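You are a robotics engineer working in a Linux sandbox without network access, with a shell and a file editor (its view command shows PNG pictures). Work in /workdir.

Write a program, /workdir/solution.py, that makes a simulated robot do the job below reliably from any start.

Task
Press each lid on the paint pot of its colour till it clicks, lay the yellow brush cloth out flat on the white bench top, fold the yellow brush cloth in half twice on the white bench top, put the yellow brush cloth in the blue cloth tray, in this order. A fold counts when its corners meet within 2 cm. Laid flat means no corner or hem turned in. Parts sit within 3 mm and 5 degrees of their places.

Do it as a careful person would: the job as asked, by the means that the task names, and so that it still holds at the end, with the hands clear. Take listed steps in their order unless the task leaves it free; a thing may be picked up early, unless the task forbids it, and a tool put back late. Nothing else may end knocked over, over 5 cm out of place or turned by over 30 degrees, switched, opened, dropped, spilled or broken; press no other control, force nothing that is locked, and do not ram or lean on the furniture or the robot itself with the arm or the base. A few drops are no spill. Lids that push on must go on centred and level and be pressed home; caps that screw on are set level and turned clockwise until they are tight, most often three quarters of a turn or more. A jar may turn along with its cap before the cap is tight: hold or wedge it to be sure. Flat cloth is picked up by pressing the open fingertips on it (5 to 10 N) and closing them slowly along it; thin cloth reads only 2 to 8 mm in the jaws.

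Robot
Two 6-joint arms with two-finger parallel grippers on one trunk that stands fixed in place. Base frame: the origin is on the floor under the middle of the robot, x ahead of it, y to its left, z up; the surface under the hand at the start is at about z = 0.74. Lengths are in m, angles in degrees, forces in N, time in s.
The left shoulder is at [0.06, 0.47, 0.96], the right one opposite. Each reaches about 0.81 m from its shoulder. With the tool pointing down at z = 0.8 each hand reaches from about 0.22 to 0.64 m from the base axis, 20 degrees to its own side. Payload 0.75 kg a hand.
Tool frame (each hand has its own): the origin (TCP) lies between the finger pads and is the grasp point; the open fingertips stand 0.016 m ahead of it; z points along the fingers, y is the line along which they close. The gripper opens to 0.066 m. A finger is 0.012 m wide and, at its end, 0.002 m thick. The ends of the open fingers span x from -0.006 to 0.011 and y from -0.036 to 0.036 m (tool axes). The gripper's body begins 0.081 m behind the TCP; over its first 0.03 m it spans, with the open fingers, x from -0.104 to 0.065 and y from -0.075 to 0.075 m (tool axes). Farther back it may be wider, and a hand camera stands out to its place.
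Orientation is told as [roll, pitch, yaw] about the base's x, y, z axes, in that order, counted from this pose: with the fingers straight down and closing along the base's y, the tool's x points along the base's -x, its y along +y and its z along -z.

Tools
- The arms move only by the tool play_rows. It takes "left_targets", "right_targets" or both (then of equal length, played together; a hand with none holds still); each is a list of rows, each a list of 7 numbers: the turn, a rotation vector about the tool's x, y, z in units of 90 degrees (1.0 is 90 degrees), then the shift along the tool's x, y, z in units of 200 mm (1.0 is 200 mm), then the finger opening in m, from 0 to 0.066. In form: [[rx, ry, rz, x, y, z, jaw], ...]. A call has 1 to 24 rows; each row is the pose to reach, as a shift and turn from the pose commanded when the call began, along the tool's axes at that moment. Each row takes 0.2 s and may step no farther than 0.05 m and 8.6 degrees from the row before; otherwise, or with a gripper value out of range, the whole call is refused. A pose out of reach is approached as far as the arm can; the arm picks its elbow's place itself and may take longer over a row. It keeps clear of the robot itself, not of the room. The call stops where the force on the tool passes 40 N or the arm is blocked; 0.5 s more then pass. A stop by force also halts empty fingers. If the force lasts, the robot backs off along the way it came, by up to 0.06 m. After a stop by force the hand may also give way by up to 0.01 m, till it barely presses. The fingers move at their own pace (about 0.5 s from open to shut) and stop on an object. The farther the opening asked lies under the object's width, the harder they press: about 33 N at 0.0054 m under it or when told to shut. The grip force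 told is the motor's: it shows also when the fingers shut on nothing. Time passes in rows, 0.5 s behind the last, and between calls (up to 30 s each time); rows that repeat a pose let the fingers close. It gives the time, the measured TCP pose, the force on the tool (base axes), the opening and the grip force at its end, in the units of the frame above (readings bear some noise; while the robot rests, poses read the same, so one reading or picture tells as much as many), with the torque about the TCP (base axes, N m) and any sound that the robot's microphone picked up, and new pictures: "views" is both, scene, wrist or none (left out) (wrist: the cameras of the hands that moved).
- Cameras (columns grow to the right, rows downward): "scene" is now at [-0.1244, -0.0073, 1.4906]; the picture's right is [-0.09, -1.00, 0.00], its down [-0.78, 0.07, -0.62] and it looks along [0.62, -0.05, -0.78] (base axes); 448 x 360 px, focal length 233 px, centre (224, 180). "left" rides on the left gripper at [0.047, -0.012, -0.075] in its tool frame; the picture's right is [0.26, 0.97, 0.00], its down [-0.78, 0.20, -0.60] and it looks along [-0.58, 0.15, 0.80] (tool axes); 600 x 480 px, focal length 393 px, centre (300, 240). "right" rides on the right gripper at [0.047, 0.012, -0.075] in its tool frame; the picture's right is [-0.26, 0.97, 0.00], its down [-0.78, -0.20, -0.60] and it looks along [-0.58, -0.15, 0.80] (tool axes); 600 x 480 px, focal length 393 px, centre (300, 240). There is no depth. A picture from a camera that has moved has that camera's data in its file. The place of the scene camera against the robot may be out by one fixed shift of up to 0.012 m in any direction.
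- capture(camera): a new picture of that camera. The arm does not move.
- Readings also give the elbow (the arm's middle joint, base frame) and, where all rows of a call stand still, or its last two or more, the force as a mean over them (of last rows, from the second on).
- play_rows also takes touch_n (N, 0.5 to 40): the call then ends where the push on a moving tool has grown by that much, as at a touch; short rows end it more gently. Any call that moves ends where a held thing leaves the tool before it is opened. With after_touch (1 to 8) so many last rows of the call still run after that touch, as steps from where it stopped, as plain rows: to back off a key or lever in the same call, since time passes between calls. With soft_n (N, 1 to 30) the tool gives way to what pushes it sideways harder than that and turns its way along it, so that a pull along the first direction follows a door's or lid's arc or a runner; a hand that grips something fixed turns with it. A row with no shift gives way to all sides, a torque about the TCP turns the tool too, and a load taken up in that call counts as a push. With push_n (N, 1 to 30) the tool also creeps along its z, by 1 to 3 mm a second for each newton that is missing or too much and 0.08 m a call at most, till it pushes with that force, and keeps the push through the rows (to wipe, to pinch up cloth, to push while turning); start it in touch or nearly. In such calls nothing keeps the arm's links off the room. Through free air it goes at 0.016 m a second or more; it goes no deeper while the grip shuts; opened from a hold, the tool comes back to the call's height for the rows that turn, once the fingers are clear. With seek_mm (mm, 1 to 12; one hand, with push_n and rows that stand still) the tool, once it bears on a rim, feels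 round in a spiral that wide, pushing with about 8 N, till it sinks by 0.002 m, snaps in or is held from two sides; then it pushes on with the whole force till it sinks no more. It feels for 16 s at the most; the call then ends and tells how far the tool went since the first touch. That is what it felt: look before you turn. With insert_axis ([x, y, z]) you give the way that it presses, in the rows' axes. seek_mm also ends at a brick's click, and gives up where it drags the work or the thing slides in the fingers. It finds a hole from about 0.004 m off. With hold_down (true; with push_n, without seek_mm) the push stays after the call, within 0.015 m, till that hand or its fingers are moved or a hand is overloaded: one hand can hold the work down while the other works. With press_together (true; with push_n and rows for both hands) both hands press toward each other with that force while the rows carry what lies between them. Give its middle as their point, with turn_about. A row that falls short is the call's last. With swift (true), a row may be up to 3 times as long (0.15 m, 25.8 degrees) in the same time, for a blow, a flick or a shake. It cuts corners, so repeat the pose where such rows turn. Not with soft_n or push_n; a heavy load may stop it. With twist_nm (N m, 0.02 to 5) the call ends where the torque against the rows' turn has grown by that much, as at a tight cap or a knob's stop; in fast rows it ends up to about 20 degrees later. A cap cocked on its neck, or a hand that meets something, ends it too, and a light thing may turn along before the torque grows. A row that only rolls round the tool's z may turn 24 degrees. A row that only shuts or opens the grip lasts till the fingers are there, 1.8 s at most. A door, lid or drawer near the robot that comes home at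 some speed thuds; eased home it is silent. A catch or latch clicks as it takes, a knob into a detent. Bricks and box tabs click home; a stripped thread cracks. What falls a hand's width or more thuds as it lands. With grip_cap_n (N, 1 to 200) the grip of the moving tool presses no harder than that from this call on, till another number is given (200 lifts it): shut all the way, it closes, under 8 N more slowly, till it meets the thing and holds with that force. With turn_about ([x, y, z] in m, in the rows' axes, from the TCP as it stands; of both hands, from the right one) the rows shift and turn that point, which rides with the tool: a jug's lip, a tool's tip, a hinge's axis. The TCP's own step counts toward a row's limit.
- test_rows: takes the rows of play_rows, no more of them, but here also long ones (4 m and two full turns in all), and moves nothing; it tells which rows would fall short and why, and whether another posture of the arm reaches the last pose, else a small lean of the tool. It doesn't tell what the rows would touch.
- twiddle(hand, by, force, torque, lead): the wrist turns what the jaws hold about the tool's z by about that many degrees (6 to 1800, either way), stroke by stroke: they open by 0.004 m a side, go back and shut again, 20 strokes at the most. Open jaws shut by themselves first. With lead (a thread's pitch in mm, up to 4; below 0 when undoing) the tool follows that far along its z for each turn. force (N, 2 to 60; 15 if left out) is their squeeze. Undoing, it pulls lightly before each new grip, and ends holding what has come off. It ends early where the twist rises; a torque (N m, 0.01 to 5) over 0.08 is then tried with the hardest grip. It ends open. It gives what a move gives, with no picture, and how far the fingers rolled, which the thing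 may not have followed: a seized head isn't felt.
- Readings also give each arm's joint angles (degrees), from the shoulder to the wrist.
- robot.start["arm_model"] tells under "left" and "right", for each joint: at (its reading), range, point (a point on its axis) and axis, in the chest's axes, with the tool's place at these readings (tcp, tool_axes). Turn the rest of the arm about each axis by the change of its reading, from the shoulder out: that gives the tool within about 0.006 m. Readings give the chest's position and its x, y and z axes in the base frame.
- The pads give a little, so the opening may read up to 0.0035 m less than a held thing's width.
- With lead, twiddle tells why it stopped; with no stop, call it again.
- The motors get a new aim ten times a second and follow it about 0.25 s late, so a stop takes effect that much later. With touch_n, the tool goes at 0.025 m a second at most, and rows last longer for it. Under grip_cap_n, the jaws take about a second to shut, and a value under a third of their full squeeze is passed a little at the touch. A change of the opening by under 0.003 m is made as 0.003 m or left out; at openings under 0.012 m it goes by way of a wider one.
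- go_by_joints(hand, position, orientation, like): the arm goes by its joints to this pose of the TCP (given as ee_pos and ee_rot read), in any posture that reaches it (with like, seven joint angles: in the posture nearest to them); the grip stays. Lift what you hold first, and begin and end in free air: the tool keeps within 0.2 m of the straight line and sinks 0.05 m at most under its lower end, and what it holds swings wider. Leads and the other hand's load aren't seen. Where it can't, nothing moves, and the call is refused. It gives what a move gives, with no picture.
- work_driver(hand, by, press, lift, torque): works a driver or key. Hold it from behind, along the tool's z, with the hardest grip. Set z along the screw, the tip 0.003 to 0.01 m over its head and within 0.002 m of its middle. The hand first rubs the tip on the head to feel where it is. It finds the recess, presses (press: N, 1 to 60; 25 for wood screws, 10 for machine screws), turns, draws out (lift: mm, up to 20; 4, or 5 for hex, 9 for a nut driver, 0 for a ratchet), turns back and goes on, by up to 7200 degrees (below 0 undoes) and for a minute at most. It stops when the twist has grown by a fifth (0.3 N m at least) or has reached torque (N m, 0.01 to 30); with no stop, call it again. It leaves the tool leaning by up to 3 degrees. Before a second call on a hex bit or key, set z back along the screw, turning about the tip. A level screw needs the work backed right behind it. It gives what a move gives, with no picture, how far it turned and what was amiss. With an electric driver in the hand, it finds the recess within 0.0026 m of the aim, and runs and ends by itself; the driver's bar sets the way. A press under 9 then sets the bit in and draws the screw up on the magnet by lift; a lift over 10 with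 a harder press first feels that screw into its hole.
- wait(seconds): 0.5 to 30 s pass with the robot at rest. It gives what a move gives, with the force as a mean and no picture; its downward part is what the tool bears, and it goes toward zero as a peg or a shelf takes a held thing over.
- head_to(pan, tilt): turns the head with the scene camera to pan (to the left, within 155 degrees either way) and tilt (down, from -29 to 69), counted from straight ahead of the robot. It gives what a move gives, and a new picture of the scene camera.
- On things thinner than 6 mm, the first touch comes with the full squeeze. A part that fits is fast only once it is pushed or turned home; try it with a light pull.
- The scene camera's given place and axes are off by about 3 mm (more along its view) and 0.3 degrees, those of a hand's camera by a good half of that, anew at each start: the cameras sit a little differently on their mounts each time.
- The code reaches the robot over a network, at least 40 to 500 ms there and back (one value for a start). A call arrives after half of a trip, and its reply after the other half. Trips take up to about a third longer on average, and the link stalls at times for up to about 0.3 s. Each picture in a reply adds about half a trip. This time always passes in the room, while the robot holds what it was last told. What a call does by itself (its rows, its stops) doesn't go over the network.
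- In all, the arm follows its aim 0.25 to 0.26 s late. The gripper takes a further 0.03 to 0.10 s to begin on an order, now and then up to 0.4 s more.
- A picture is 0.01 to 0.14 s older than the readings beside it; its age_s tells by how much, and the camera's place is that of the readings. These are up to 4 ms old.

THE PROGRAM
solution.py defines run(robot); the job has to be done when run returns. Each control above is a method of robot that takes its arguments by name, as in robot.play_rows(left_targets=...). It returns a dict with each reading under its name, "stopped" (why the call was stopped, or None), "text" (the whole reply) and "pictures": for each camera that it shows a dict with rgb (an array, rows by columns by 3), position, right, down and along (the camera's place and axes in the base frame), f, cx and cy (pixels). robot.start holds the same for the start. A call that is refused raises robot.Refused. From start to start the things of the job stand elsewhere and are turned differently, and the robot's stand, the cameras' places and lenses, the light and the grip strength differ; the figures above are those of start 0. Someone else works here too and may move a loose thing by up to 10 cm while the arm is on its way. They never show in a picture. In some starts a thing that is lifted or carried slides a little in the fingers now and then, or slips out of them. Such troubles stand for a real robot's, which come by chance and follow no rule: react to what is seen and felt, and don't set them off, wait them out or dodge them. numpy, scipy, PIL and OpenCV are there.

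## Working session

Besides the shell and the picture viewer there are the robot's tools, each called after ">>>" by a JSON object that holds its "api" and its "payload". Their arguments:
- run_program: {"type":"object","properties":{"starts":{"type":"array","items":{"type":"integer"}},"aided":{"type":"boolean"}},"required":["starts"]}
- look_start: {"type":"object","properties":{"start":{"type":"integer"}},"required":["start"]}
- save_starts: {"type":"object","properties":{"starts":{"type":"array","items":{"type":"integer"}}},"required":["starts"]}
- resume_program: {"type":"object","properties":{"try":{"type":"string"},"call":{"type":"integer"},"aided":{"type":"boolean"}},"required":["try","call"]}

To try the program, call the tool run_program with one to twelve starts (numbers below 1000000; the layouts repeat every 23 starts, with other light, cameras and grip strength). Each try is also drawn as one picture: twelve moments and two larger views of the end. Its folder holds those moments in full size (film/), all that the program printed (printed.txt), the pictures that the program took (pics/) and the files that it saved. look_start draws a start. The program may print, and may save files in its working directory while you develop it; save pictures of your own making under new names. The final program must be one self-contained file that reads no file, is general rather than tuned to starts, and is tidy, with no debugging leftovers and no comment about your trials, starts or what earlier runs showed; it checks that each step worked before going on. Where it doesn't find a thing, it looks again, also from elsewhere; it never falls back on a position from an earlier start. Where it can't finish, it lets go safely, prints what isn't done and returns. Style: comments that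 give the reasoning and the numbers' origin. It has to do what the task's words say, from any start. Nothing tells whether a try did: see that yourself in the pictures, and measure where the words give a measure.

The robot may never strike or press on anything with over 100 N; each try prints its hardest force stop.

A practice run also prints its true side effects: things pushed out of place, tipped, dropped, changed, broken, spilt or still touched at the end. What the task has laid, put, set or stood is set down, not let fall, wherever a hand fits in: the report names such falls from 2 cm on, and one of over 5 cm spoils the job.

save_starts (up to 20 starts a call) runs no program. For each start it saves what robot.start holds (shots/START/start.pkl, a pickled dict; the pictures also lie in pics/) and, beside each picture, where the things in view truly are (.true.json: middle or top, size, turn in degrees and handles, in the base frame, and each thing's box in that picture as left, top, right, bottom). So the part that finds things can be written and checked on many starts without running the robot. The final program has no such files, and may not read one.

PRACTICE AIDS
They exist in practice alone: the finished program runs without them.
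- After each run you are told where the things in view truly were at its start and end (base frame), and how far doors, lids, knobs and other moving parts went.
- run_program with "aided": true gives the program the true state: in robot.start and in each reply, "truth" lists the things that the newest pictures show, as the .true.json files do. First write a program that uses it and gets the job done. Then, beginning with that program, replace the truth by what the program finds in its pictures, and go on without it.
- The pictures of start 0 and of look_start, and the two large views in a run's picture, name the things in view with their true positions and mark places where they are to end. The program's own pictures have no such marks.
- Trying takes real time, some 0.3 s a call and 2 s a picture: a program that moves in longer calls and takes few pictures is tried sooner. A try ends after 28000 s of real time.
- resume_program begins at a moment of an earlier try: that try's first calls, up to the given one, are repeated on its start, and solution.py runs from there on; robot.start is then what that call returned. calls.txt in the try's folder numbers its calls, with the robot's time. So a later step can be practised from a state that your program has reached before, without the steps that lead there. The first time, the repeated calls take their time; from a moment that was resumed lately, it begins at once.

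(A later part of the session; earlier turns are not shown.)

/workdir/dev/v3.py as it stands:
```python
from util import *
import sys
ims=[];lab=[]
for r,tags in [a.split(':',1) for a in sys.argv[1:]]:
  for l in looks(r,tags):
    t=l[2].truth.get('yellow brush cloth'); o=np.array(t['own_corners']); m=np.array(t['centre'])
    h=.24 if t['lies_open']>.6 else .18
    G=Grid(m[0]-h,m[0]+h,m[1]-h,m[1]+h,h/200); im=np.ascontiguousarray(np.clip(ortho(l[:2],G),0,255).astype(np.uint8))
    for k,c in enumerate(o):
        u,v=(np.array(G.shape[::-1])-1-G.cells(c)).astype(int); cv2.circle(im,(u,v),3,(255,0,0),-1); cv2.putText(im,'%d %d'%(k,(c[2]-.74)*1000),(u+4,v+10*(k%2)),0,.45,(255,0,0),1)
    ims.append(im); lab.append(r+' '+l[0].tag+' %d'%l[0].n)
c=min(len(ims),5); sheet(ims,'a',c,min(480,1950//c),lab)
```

View /workdir/dev/a.png

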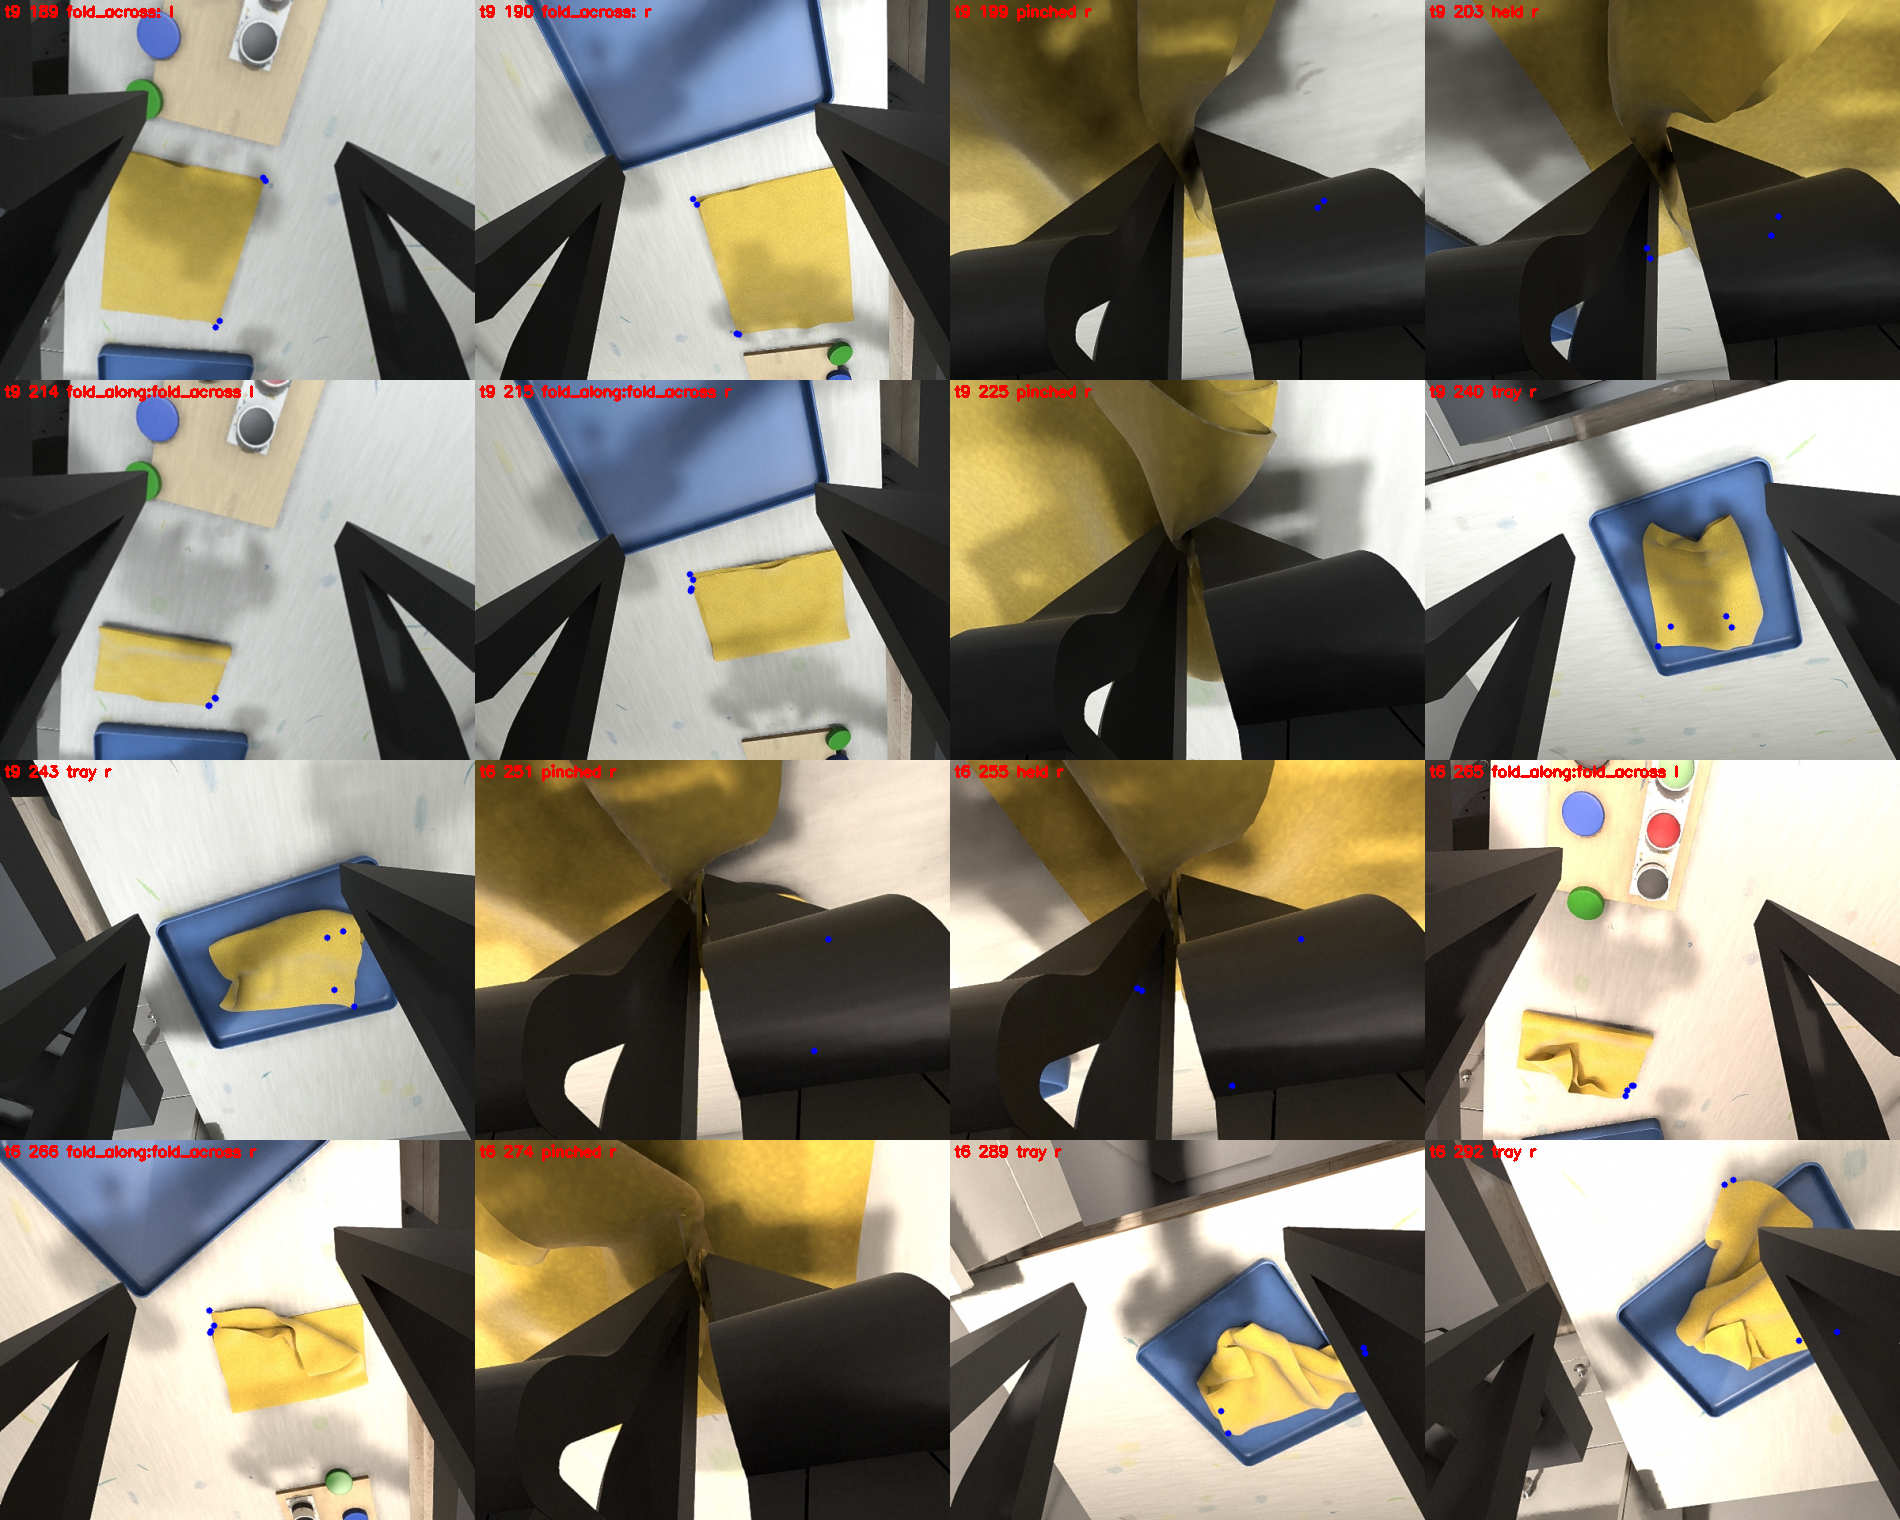

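```bash
cd /workdir/dev && python3 v3.py $(for s in 0 1 2 5 6 9 14 15 16 22; do echo "029_start$s:fold_along.*"; done)
```

```text
(no output)
```

View /workdir/dev/a.png

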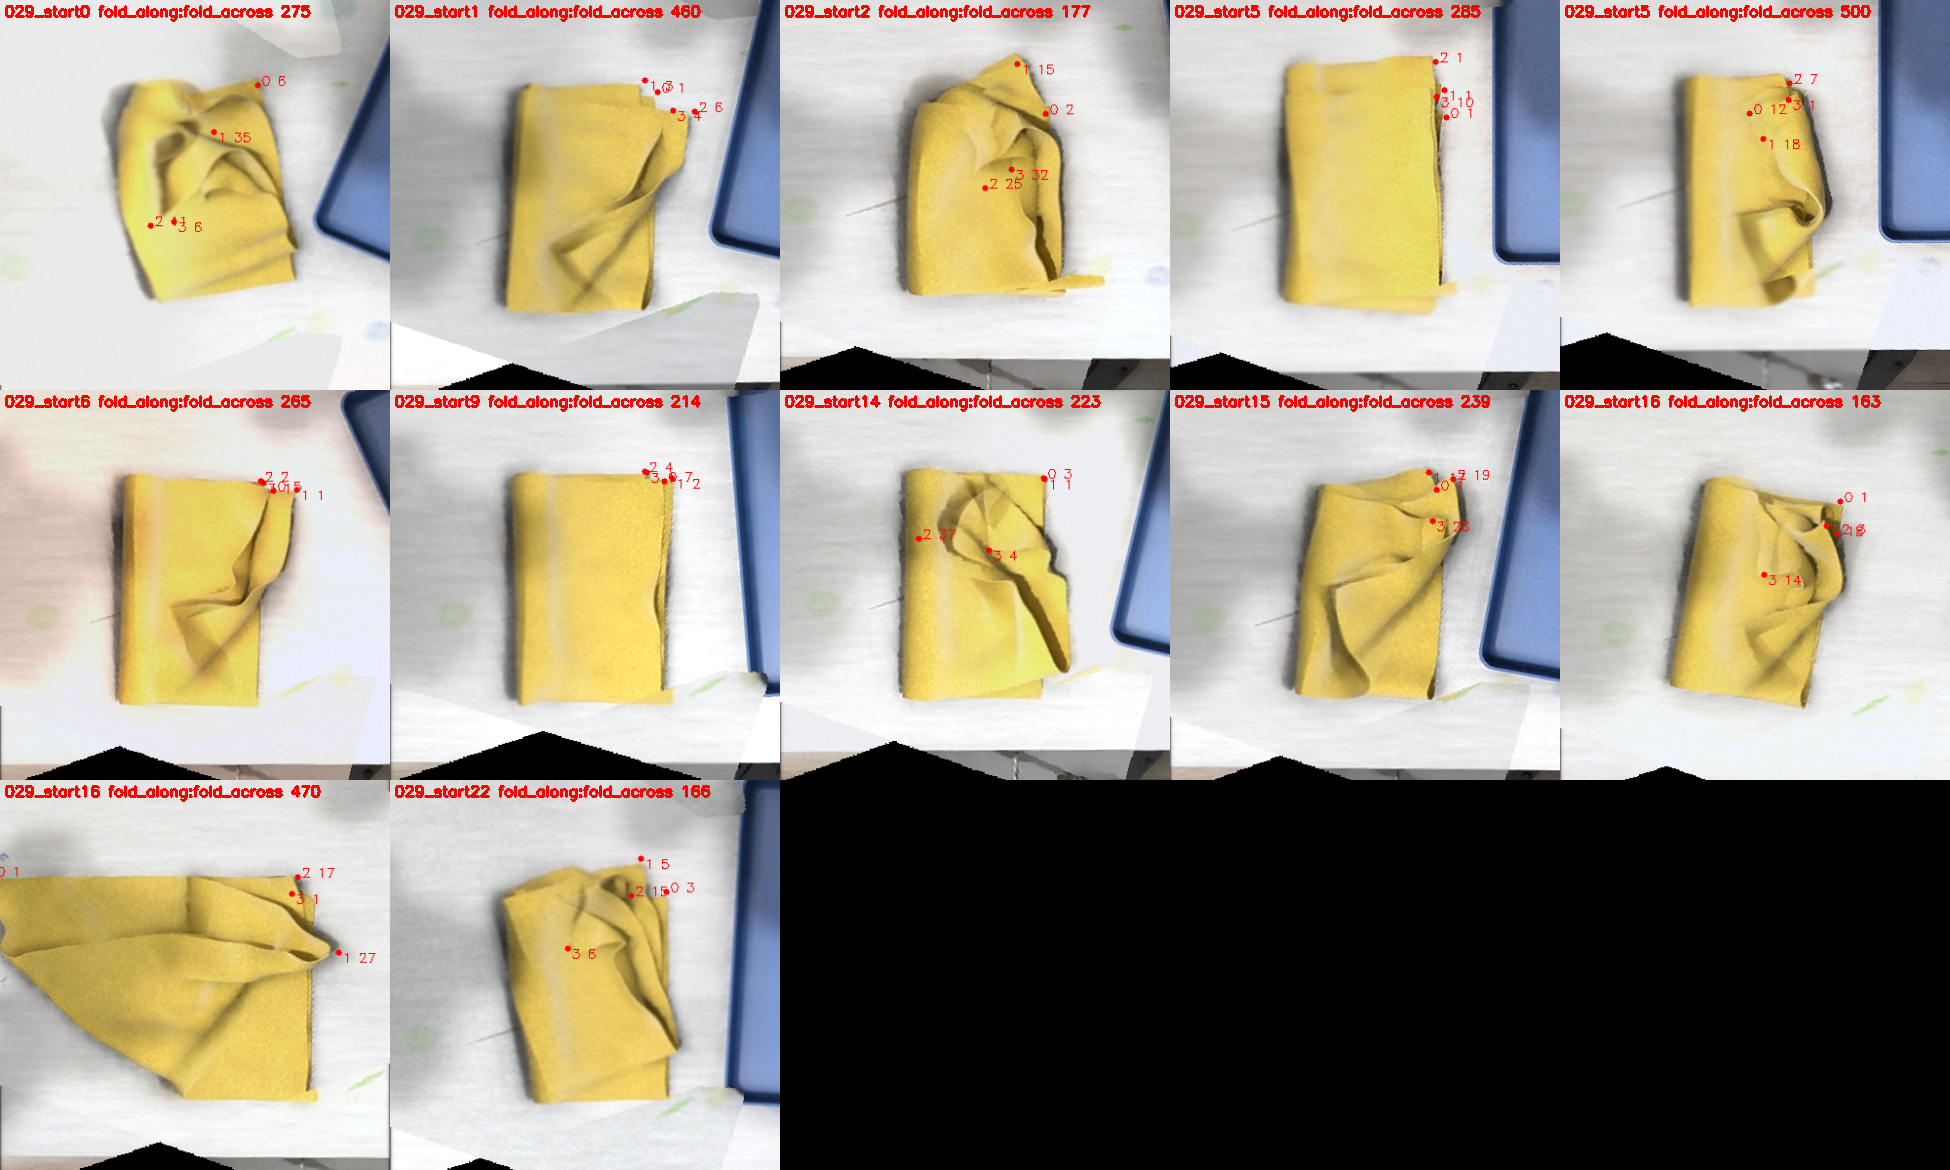

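```bash
cd /workdir; ls runs | sed 's/_.*//' | uniq -c | tail -12
```

```text
      1 018
      6 019
      3 020
      6 021
      5 022
      5 023
      8 024
      8 025
      1 026
     12 027
     12 028
     12 029
```

```bash
cd /workdir && cat dev/src_ctx9/80_fold.py; RE="F1 |F2 |VARIANT" N=150 dev/sm 028 0 1 2 5 6 9 11 12 14 15 16 22 | grep -v "F1 \(held\|opened\)" | cut -c1-130
```

```text
# ---------------------------------------------------------------- folding, and into the tray
# A pinched corner stays rumpled, and an edge that trails comes out straight. So the hands pinch the
# cloth on the line of the fold, lift it till the halves hang side by side, and drag them down flat.

FOLD_EDGE = 0.305   # the hands, leaning away from the robot, can let go of a fold at this x
FOLD_FORCE = 16.0   # pressed this hard, both fingertips draw in as much cloth, and all its layers


def check_fold(outline, size):
    """Halves that miss each other show as a packet that is too long, or not a full rectangle."""
    if max(abs(outline.size - size)) > 0.025 or outline.share * LONG * SHORT < 0.85 * outline.size.prod():
        raise Setback("a fold hasn't come out even")
    return outline


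def fold_across(rig, outline, lane):
    """The first fold, which halves the long sides. Returns the new outline."""
    middle = outline.points.mean(0)
    sides = outline.chord(middle, outline.across, 0.1)
    # On each side, midway between the cloth's ends as they lie there.
    points = {arm: outline.chord(side - arm.sign * 0.035 * outline.across, outline.ahead, 0.04).mean(0)
              + arm.sign * 0.017 * outline.across for arm, side in zip(rig.arms, sides[::-1])}
    line = points[rig.left] - points[rig.right]
    holds = {arm: grip_along(arm, points[arm], np.cross(line, UP)) for arm in rig.arms}
    pinch(rig, holds, FOLD_FORCE)
    still_held(*rig.arms)
    rig.move({arm: [Way(position + (LONG / 2 + 0.02) * UP)] for arm, (position, _) in holds.items()}, speed=0.1)
    # The half that lands in front is drawn under the other one only after about 9 cm of dragging.
    stance = abreast(rig, norm(line), 5)
    lay(rig, stance, [FOLD_EDGE + LONG / 2 + 0.09, lane], [FOLD_EDGE, lane], LONG / 2 - 0.02)
    # The fingers tip over before they open, so that the fold lies down too.
    lead(rig, ([FOLD_EDGE, lane, BENCH_Z + 0.012], turned(stance, turn(np.radians(15) * -LEFT))), speed=0.06)
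    still_held(*rig.arms)
    lift_off(rig, *rig.arms)
    return check_fold(look_at_cloth(rig, lane), [LONG / 2 + 0.005, SHORT + 0.005])


def towing(way, lean):
    """Axes for drawing a fold along `way`: closing along it, the fingers leaning back to the cloth."""
    return tool_axes(bearing(way) + 90, lean, bearing(-way))


# The second fold's way down: share of the run, height of the fingertips, lean of the fingers.
SECOND_FOLD = [(0, 0.135, 45), (0.09, 0.088, 45), (0.5, 0.075, 45), (0.77, 0.05, 38), (0.93, 0.025, 30), (1, 0.012, 28)]


def fold_along(rig, outline, room):
    """The second fold. Its line is too short for two hands, so one takes it in the middle and lays
    it down toward the tray, with the lane's whole width as its run. Returns the new outline."""
    arm = rig.right
    middle = outline.points.mean(0)
    point = outline.chord(middle + 0.03 * outline.ahead, outline.across, 0.1).mean(0) - 0.03 * outline.ahead
    position, axes = grip_along(arm, point, outline.across)
    pinch(rig, {arm: (position, axes)}, FOLD_FORCE)
    still_held(arm)
    way, start = -LEFT, np.array([point[0], room.left - 0.045, BENCH_Z])
    run = min(start[1] - room.tray.left_end - 0.075, 0.26)
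    # Its corners hang 0.16 m under the fingers.
    rig.move({arm: [Way(position + 0.18 * UP), Way(start + 0.18 * UP, towing(way, 45))]}, speed=0.1)
    rig.move({arm: [Way(start + share * run * way + height * UP, towing(way, lean))
                    for share, height, lean in SECOND_FOLD]}, speed=0.08)
    still_held(arm)
    lift_off(rig, arm)
    return check_fold(look_at_cloth(rig, room.lane), [LONG / 2 + 0.005, SHORT / 2 + 0.012])


def put_in_tray(rig, outline, room):
    """Take the packet by its last fold and tow it over the rim. All layers are held there and trail
    behind, so they stay as they lie."""
    arm, tray = rig.right, Tray(rig)
    room.tray = tray
    way = -outline.across
    fold = outline.chord(outline.points.mean(0), way, 0.04)[1]
    # One fingertip comes down 15 mm outside the fold and shoves it up against the other, which stands still.
    # The lean of 6 degrees lets the one stand on the bench and the other on the packet.
    pinch(rig, {arm: (fold - 0.01 * way + 0.004 * UP, towing(way, 6))}, opening=0.05, slide=-0.025 * way)
    still_held(arm)
    # A smooth curve that ends along the tray's short sides, with the packet in its middle.
    start, end = at_height(arm.aimed[0], 0), at_height(tray.middle + 0.05 * tray.rightward, 0)
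    span = norm(end - start)
    points = [start, start + 0.3 * span * way, end - 0.45 * span * tray.rightward, end]
    ways = []
    for t in np.linspace(0, 1, 11)[1:]:
        place = np.array([(1 - t) ** 3, 3 * t * (1 - t) ** 2, 3 * t * t * (1 - t), t ** 3]) @ points
        course = np.array([(1 - t) ** 2, 2 * t * (1 - t), t * t]) @ np.diff(points, axis=0)
        height = np.interp(norm(end - place), [0, 0.06], [TRAY_FLOOR + 0.014, TRAY_RIM + 0.035])
        ways.append(Way(at_height(place, height), towing(course, 30)))
    rig.move({arm: ways}, speed=0.06)
    still_held(arm)
    lift_off(rig, arm)
    room.tray = Tray(rig)
    packet = Outline(cloth_plan(room.tray.pictures, TRAY_FLOOR + 0.006)[0])
    if room.tray.inside(packet.border).min() < 0 or abs(packet.share / outline.share - 1) > 0.2:
        raise Setback("the cloth doesn't lie folded in the tray")
== 0
3 4s VARIANT 0 0.052 2 hang 3
== 1
3 3s VARIANT 1 0.04 2 K 6
234 488s F1 folded L [-11 11] R [-56 31] z [14 1 4 1] far [498 21] [ 514 -256]
244 504s F1 corrected L [-4 9] R [-55 32] z [16 1 4 1] far [510 10] [ 512 -260]
== 2
3 4s VARIANT 2 0.052 2 K 3
== 5
3 4s VARIANT 5 0.052 1 fold 6
== 6
53 63s VARIANT 6 0.04 2 hang 3
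== 9
3 3s VARIANT 9 0.052 2 hang 6
341 638s F1 folded L [ -43 -158] R [-16 9] z [18 3 23 6] far [499 72] [ 499 -219]
== 11
53 60s VARIANT 11 0.04 1 fold 3
197 364s F1 folded L [-32 -1] R [-25 14] z [19 1 19 2] far [517 57] [ 509 -234]
210 391s F2 held [19 96] [42 96] [-28 73] z [16 1 9 9] max 105 at [474 -46] open 0.24 top 0.779
213 395s F2 opened [22 92] [40 92] [-24 80] z [ 8 1 6 11] max 101 at [476 -42] open 0.24 top 0.783
222 406s F2 folded [-18 -11] [ -1 -11] [-65 -23] z [6 1 7 1] max 69 at [517 61] open 0.25 top 0.789
232 431s F2 towing [-19 -6] [-1 -5] [-63 -20] z [10 1 9 2] max 66 at [ 531 -161] open 0.2 top 0.823
234 436s F2 towed [-18 4] [-1 4] [-61 -6] z [ 9 5 10 6] max 61 at [ 554 -344] open 0.23 top 0.796
247 454s F2 in tray [-19 5] [-2 5] [-62 -6] z [ 9 5 10 5] max 62 at [ 555 -344] open 0.26 top 0.785
== 12
53 69s VARIANT 12 0.052 2 K 6
== 14
3 4s VARIANT 14 0.052 2 hang 3
== 15
3 4s VARIANT 15 0.052 1 fold 6
236 439s F1 folded L [ -44 -156] R [-151 -268] z [ 3 21 3 5] far [ 304 -358] [ 522 -510]
250 466s F2 held [-228 -19] [-228 139] [-119 -77] z [33 19 27 5] max 267 at [ 530 -506] open 0.29 top 0.798
253 469s F2 opened [-232 -14] [-228 141] [-118 -73] z [29 20 19 5] max 268 at [ 529 -509] open 0.29 top 0.797
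262 480s F2 folded [-230 18] [-228 138] [-120 -73] z [27 20 24 5] max 267 at [ 529 -506] open 0.29 top 0.791
272 503s F2 in tray [-231 26] [-230 136] [-119 -80] z [30 21 40 5] max 268 at [ 531 -505] open 0.26 top 0.797
== 16
3 4s VARIANT 16 0.04 2 hang 3
== 22
3 3s VARIANT 22 0.052 2 K 6
```

```bash
cd /workdir && grep -n "def fold_along" -A32 dev/src_ctx10/80_fold.py; for s in 1 9; do tail -25 runs/028_start$s/log.txt | cut -c1-170; done; python3 dev/lay2.py 2>/dev/null | head -40
```

```text
80:def fold_along(rig, outline, room):
81-    """The second fold, from right to left. Returns the new outline."""
82-    edges, ends = {}, {}
83-    side = {sign: unit(outline.corner(1, sign) - outline.corner(-1, sign)) for sign in (1, -1)}
84-    for arm, end, angle in ((rig.left, -1, F_ANGLE), (rig.right, 1, 0)):
85-        places = []
86-        for sign in (-1, 1):
87-            across, lengthwise = sign * np.cross(side[sign], UP), -end * side[sign]
88-            inward = np.cos(np.radians(angle)) * across + np.sin(np.radians(angle)) * lengthwise
89-            inset = INSET * (lengthwise if angle < 30 else across if angle > 60 else 0)
90-            places.append((outline.corner(end, sign) + inset, inward, across))
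91-        edges[arm] = places[0][:2]
92-        point, inward, across = places[1]
93-        outward = arm.outward(point)
94-        yaw = outward + wrap(bearing(inward) + 90 - outward, 180)
95-        ends[arm] = point + PIN * inward + SHORT_OF * across, tool_axes(yaw)
96-    take_edge(rig, edges, 0.004)
97-    carry_over(rig, ends, [(0.15, 0.045), (0.35, 0.08), (0.55, 0.095), (0.75, 0.08), (0.92, 0.045), (1, 0.016)])
98-    let_fall_open(rig, outline.across)
99-    return look_at_cloth(rig, room.lane)
100-
101-
102-def towing(way, lean):
103-    """Axes for drawing a fold along `way`: closing along it, the fingers leaning back to the cloth."""
104-    return tool_axes(bearing(way) + 90, lean, bearing(-way))
105-
106-
107-def put_in_tray(rig, outline, room):
108-    """Take the packet by its last fold and tow it over the rim. All layers are held there and trail
109-    behind, so they stay as they lie."""
110-    arm, tray = rig.right, Tray(rig)
111-    room.tray = tray
112-    way = -outline.across
              ~~~^^^^^^^^^^^^^^
  File "solution.py", line 1895, in take_edge
    pinch(rig, holds, EDGE_FORCE, toward={arm: inward for arm, (_, inward) in edges.items()})
    ~~~~~^^^^^^^^^^^^^^^^^^^^^^^^^^^^^^^^^^^^^^^^^^^^^^^^^^^^^^^^^^^^^^^^^^^^^^^^^^^^^^^^^^^^
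  File "solution.py", line 2187, in pinch
    _pinch(rig,holds,force,**k); say('PINCH',who,[round(a.width*1000,1) for a in holds])
    ~~~~~~^^^^^^^^^^^^^^^^^^^^^
  File "solution.py", line 1332, in pinch
    hover(rig, holds, opening)
    ~~~~~^^^^^^^^^^^^^^^^^^^^^
  File "solution.py", line 1322, in hover
    rig.move({arm: [Way(at_height(arm.aimed[0], max(arm.aimed[0][2], OVER_ALL))),
    ~~~~~~~~^^^^^^^^^^^^^^^^^^^^^^^^^^^^^^^^^^^^^^^^^^^^^^^^^^^^^^^^^^^^^^^^^^^^^
                    Way(at_height(position, OVER_ALL), axes, jaw), Way(position + 0.02 * UP)]
                    ^^^^^^^^^^^^^^^^^^^^^^^^^^^^^^^^^^^^^^^^^^^^^^^^^^^^^^^^^^^^^^^^^^^^^^^^^
              for arm, (position, axes) in holds.items()})
              ^^^^^^^^^^^^^^^^^^^^^^^^^^^^^^^^^^^^^^^^^^^^
  File "solution.py", line 479, in move
    self.keep_apart({arm: [row[2] for row in played] for arm, played in rows.items()})
    ~~~~~~~~~~~~~~~^^^^^^^^^^^^^^^^^^^^^^^^^^^^^^^^^^^^^^^^^^^^^^^^^^^^^^^^^^^^^^^^^^^
  File "solution.py", line 435, in keep_apart
    raise Setback("the hands would touch each other")
<run_path>.Setback: the hands would touch each other

[244 504/1106] end, MB 149
              ~~~^^^^^^^^^^^^^^
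  File "solution.py", line 1895, in take_edge
    pinch(rig, holds, EDGE_FORCE, toward={arm: inward for arm, (_, inward) in edges.items()})
    ~~~~~^^^^^^^^^^^^^^^^^^^^^^^^^^^^^^^^^^^^^^^^^^^^^^^^^^^^^^^^^^^^^^^^^^^^^^^^^^^^^^^^^^^^
  File "solution.py", line 2187, in pinch
    _pinch(rig,holds,force,**k); say('PINCH',who,[round(a.width*1000,1) for a in holds])
    ~~~~~~^^^^^^^^^^^^^^^^^^^^^
  File "solution.py", line 1332, in pinch
    hover(rig, holds, opening)
    ~~~~~^^^^^^^^^^^^^^^^^^^^^
  File "solution.py", line 1322, in hover
    rig.move({arm: [Way(at_height(arm.aimed[0], max(arm.aimed[0][2], OVER_ALL))),
    ~~~~~~~~^^^^^^^^^^^^^^^^^^^^^^^^^^^^^^^^^^^^^^^^^^^^^^^^^^^^^^^^^^^^^^^^^^^^^
                    Way(at_height(position, OVER_ALL), axes, jaw), Way(position + 0.02 * UP)]
                    ^^^^^^^^^^^^^^^^^^^^^^^^^^^^^^^^^^^^^^^^^^^^^^^^^^^^^^^^^^^^^^^^^^^^^^^^^
              for arm, (position, axes) in holds.items()})
              ^^^^^^^^^^^^^^^^^^^^^^^^^^^^^^^^^^^^^^^^^^^^
  File "solution.py", line 479, in move
    self.keep_apart({arm: [row[2] for row in played] for arm, played in rows.items()})
    ~~~~~~~~~~~~~~~^^^^^^^^^^^^^^^^^^^^^^^^^^^^^^^^^^^^^^^^^^^^^^^^^^^^^^^^^^^^^^^^^^^
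  File "solution.py", line 435, in keep_apart
    raise Setback("the hands would touch each other")
<run_path>.Setback: the hands would touch each other

[341 638/1453] end, MB 156
0 board r 0.101 l 0.375 far 0.49 strip r 0.264 x 0.44 yaw 17 tilt 4 tray l -0.284 (x 0.38) c 0.46 -0.45 yaw -26 gap 0.385 bench x 0.210 y 0.40 cloth 0.49 -0.05
1 board r 0.110 l 0.376 far 0.46 strip r 0.128 x 0.41 yaw 2 tilt 0 tray l -0.242 (x 0.35) c 0.46 -0.38 yaw -13 gap 0.352 bench x 0.210 y 0.40 cloth 0.44 -0.13
2 board r 0.096 l 0.372 far 0.46 strip r 0.227 x 0.43 yaw -4 tilt 0 tray l -0.368 (x 0.53) c 0.42 -0.51 yaw 12 gap 0.464 bench x 0.210 y 0.40 cloth 0.47 -0.11
3 board r 0.073 l 0.347 far 0.47 strip r -0.002 x 0.44 yaw -11 tilt 0 tray l -0.242 (x 0.32) c 0.43 -0.38 yaw -13 gap 0.315 bench x 0.210 y 0.40 cloth 0.50 -0.06
4 board r 0.097 l 0.369 far 0.46 strip r 0.192 x 0.43 yaw 15 tilt 0 tray l -0.225 (x 0.59) c 0.45 -0.34 yaw 1 gap 0.322 bench x 0.210 y 0.40 cloth 0.46 -0.09
5 board r 0.099 l 0.365 far 0.47 strip r 0.117 x 0.43 yaw 2 tilt 0 tray l -0.324 (x 0.31) c 0.45 -0.44 yaw 0 gap 0.423 bench x 0.210 y 0.40 cloth 0.44 -0.14
6 board r 0.106 l 0.374 far 0.44 strip r 0.125 x 0.40 yaw 3 tilt 0 tray l -0.312 (x 0.53) c 0.45 -0.47 yaw 24 gap 0.418 bench x 0.210 y 0.40 cloth 0.48 -0.09
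7 board r 0.108 l 0.374 far 0.46 strip r 0.063 x 0.41 yaw -3 tilt 0 tray l -0.353 (x 0.36) c 0.45 -0.51 yaw -21 gap 0.461 bench x 0.210 y 0.40 cloth 0.49 -0.07
8 board r 0.103 l 0.375 far 0.46 strip r 0.165 x 0.42 yaw 7 tilt 0 tray l -0.201 (x 0.54) c 0.43 -0.35 yaw 15 gap 0.304 bench x 0.210 y 0.40 cloth 0.49 -0.10
9 board r 0.130 l 0.390 far 0.47 strip r 0.216 x 0.41 yaw -2 tilt 0 tray l -0.290 (x 0.55) c 0.42 -0.41 yaw 5 gap 0.420 bench x 0.210 y 0.40 cloth 0.45 -0.03
10 board r 0.093 l 0.367 far 0.49 strip r 0.016 x 0.42 yaw -5 tilt 0 tray l -0.252 (x 0.29) c 0.43 -0.37 yaw -2 gap 0.345 bench x 0.210 y 0.40 cloth 0.46 -0.07
11 board r 0.096 l 0.378 far 0.46 strip r 0.139 x 0.42 yaw -1 tilt 0 tray l -0.306 (x 0.33) c 0.46 -0.42 yaw -3 gap 0.402 bench x 0.210 y 0.40 cloth 0.46 -0.09
12 board r 0.114 l 0.386 far 0.46 strip r 0.220 x 0.41 yaw 3 tilt 0 tray l -0.265 (x 0.57) c 0.44 -0.39 yaw 7 gap 0.379 bench x 0.210 y 0.40 cloth 0.44 -0.07
13 board r 0.078 l 0.360 far 0.49 strip r 0.024 x 0.46 yaw -8 tilt 0 tray l -0.304 (x 0.53) c 0.45 -0.47 yaw 26 gap 0.383 bench x 0.210 y 0.40 cloth 0.46 -0.09
14 board r 0.116 l 0.376 far 0.47 strip r 0.233 x 0.45 yaw -7 tilt 0 tray l -0.301 (x 0.31) c 0.42 -0.44 yaw -14 gap 0.417 bench x 0.210 y 0.40 cloth 0.51 -0.09
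15 board r 0.104 l 0.366 far 0.45 strip r 0.214 x 0.46 yaw 6 tilt 17 tray l -0.269 (x 0.31) c 0.43 -0.40 yaw -10 gap 0.373 bench x 0.210 y 0.40 cloth 0.46 -0.09
16 board r 0.105 l 0.377 far 0.46 strip r 0.098 x 0.46 yaw 0 tilt 13 tray l -0.362 (x 0.33) c 0.44 -0.51 yaw -14 gap 0.467 bench x 0.210 y 0.40 cloth 0.46 -0.09
17 board r 0.108 l 0.376 far 0.46 strip r 0.064 x 0.43 yaw 13 tilt 0 tray l -0.276 (x 0.55) c 0.42 -0.40 yaw 7 gap 0.383 bench x 0.210 y 0.40 cloth 0.46 -0.09
18 board r 0.098 l 0.366 far 0.47 strip r 0.067 x 0.42 yaw -3 tilt 0 tray l -0.332 (x 0.54) c 0.45 -0.49 yaw 21 gap 0.429 bench x 0.210 y 0.40 cloth 0.48 -0.06
19 board r 0.106 l 0.382 far 0.44 strip r 0.053 x 0.40 yaw -3 tilt 0 tray l -0.283 (x 0.57) c 0.45 -0.42 yaw 10 gap 0.389 bench x 0.210 y 0.40 cloth 0.46 -0.09
20 board r 0.170 l 0.436 far 0.41 strip r 0.190 x 0.38 yaw -5 tilt 0 tray l -0.178 (x 0.58) c 0.45 -0.30 yaw 5 gap 0.348 bench x 0.210 y 0.45 cloth 0.47 -0.07
21 board r 0.111 l 0.373 far 0.45 strip r -0.000 x 0.42 yaw -7 tilt 0 tray l -0.298 (x 0.55) c 0.45 -0.45 yaw 20 gap 0.409 bench x 0.210 y 0.40 cloth 0.42 -0.04
22 board r 0.110 l 0.382 far 0.45 strip r 0.116 x 0.46 yaw 9 tilt 13 tray l -0.320 (x 0.29) c 0.42 -0.44 yaw -3 gap 0.430 bench x 0.210 y 0.40 cloth 0.46 -0.09
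```

```bash
cd /workdir && RE="OUT|SETBACK|TAIL|VARIANT" N=140 dev/sm 029 1 11 12 | cut -c1-135
```

```text
== 1
29 46s spread: share 0.19 [190 158] yaw 12 0100 open 0.21 d [ 98 124 203 49 221 90] top 0.807
50 103s TAIL left 0 0.413 w 1.4 1.6
70 151s TAIL right 0 0.432 w 1.6 0.0
83 174s TAIL right 40 0.433 w 1.6 1.8
122 264s spread:lay_out share 0.75 [377 294] yaw 1 0101 open 0.77 d [373 247 253 249 427 360] top 0.771
125 277s SETBACK the cloth is out of reach stroke<draw_back<straighten<spread<_run_code
144 304s spread:put_down share 0.65 [320 292] yaw 2 1001 open 0.75 d [315 238 256 262 430 318] top 0.759
161 349s SETBACK the hanging cloth isn't seen meeting_point<take_tail<take_tail<hold_diagonal<spread
181 380s spread:put_down share 0.17 [244 128] yaw 0 0000 open 0.21 d [126 79 128 77 160 137] top 0.799
202 430s TAIL left 0 0.260 w 4.4 0.5
215 457s TAIL left 40 0.256 w 4.4 1.2
234 497s TAIL right 0 0.338 w 1.2 1.8
254 540s TAIL left 0 0.311 w 1.8 1.6
274 583s TAIL right 0 0.369 w 1.8 3.0
281 605s SETBACK no two opposite corners were found hold_diagonal<spread<_run_code<_run_module_as_main
300 633s spread:put_down share 0.17 [294 126] yaw -16 0000 open 0.21 d [194 66 121 152 256 57] top 0.799
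323 685s TAIL left 0 0.430 w 8.3 1.6
343 730s TAIL right 0 0.431 w 1.6 1.8
382 820s spread:lay_out share 0.86 [381 309] yaw -7 1011 open 0.87 d [381 238 311 290 436 430] top 0.76
399 860s straighten:draw_back share 1.00 [426 310] yaw 1 1111 FLAT open 1 d [410 288 412 287 507 496] top 0.757
401 864s SETBACK the cloth is out of reach stroke<tap_test<_run_code<_run_module_as_main
401 864s VARIANT 5 INSET 0.05 PRESS 0 K 0.08 END 1
434 918s fold_across: share 0.49 [210 308] yaw 0 1111 open 0.51 d [ 22 284 10 292 297 279] top 0.771
462 969s fold_along:fold_across share 0.24 [216 162] yaw -3 1110 open 0.27 d [16 54 20 22 39 38] top 0.772
506 1044s spread:put_down share 0.27 [231 171] yaw -11 0000 open 0.28 d [11 68 19 42 60 50] top 0.768
== 11
69 106s spread: share 0.23 [204 172] yaw 10 0000 open 0.24 d [117 111 167 71 224 81] top 0.809
76 127s SETBACK the cloth isn't in the fingers still_held<pick_up<spread<_run_code<_run_module_as_main
93 147s spread:put_down share 0.27 [230 181] yaw 18 0110 open 0.28 d [122 128 184 81 244 92] top 0.804
115 199s TAIL left 0 0.438 w 1.7 0.0
128 221s TAIL left 40 0.439 w 1.7 2.0
148 263s TAIL right 0 0.401 w 2.0 0.3
161 285s TAIL right 40 0.400 w 2.0 1.7
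181 329s TAIL left 0 0.411 w 1.7 0.0
194 350s TAIL left 40 0.404 w 1.7 1.7
214 392s TAIL right 0 0.409 w 1.7 1.7
221 413s SETBACK no two opposite corners were found hold_diagonal<spread<_run_code<_run_module_as_main
240 441s spread:put_down share 0.19 [229 168] yaw 35 0000 open 0.23 d [ 81 172 225 72 225 53] top 0.809
260 485s TAIL left 0 0.178 w 6.8 2.0
279 521s TAIL right 0 0.359 w 2.0 1.7
299 563s TAIL left 0 0.411 w 1.7 1.4
339 651s spread:lay_out share 0.72 [406 315] yaw 9 0001 open 0.73 d [382 261 229 211 420 315] top 0.775
339 651s SETBACK the cloth is out of reach stroke<hang_over_edge<straighten<spread<_run_code
356 672s spread:put_down share 0.72 [404 315] yaw 9 0001 open 0.73 d [382 261 229 211 420 315] top 0.775
361 689s SETBACK the cloth isn't in the fingers still_held<pick_up<spread<_run_code<_run_module_as_main
378 710s spread:put_down share 0.71 [400 316] yaw -9 0001 open 0.72 d [379 262 231 204 418 311] top 0.773
400 760s TAIL right 0 0.364 w 2.7 1.7
420 802s TAIL left 0 0.416 w 1.7 1.4
458 890s spread:lay_out share 0.92 [408 311] yaw -5 0001 open 0.95 d [380 245 383 277 502 419] top 0.754
473 925s straighten:draw_back share 0.99 [422 305] yaw 4 1101 open 1 d [404 281 392 274 505 465] top 0.754
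501 994s spread:lay_out share 0.89 [382 322] yaw -1 0101 open 0.88 d [370 269 354 275 475 430] top 0.773
517 1031s straighten:draw_back share 0.98 [424 299] yaw -3 1100 open 0.99 d [402 285 397 266 506 463] top 0.755
517 1031s SETBACK the cloth doesn't lie flat spread<_run_code<_run_module_as_main
534 1052s spread:put_down share 0.98 [423 301] yaw -2 1100 open 0.99 d [402 285 397 266 506 463] top 0.755
556 1099s TAIL left 0 0.447 w 2.4 0.3
569 1121s TAIL left 40 0.442 w 2.4 1.7
== 12
81 146s spread: share 0.26 [233 178] yaw 2 0000 open 0.27 d [ 94 128 205 116 220 133] top 0.809
103 206s TAIL left 0 0.453 w 1.8 1.8
142 301s spread:lay_out share 0.71 [386 319] yaw 2 0001 open 0.74 d [393 271 230 258 432 362] top 0.772
142 301s SETBACK the cloth is out of reach stroke<hang_over_edge<straighten<spread<_run_code
159 326s spread:put_down share 0.71 [389 314] yaw -7 0001 open 0.74 d [393 271 230 258 432 362] top 0.772
180 379s TAIL right 0 0.467 w 1.5 2.2
220 482s spread:lay_out share 0.25 [321 247] yaw -38 0000 open 0.26 d [241 225 232 178 311 64] top 0.793
220 482s SETBACK the cloth doesn't lie flat spread<_run_code<_run_module_as_main
237 506s spread:put_down share 0.25 [321 247] yaw -38 0000 open 0.26 d [241 225 232 178 311 64] top 0.793
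259 563s TAIL left 0 0.193 w 4.6 1.5
278 603s TAIL right 0 0.433 w 1.5 2.0
315 688s spread:lay_out share 0.94 [428 318] yaw -7 0010 open 0.92 d [415 271 348 227 483 420] top 0.775
333 732s straighten:draw_back share 0.99 [421 304] yaw 1 1110 open 1 d [415 285 408 291 502 503] top 0.751
361 808s spread:lay_out share 0.91 [382 350] yaw 1 0011 open 0.9 d [376 293 347 267 475 439] top 0.772
378 850s straighten:draw_back share 0.99 [428 300] yaw -1 1110 open 0.99 d [414 278 413 294 506 500] top 0.755
378 850s SETBACK the cloth doesn't lie flat spread<_run_code<_run_module_as_main
395 874s spread:put_down share 0.99 [427 301] yaw -1 1110 open 0.99 d [414 278 413 294 506 500] top 0.755
417 928s TAIL left 0 0.425 w 2.2 2.0
437 973s TAIL right 0 0.400 w 2.0 1.8
457 1017s TAIL left 0 0.417 w 1.8 1.8
497 1109s spread:lay_out share 0.93 [412 324] yaw 4 0011 open 0.94 d [376 276 403 293 494 470] top 0.767
513 1149s straighten:draw_back share 1.00 [424 304] yaw 2 1101 open 1 d [412 289 410 286 504 500] top 0.752
```

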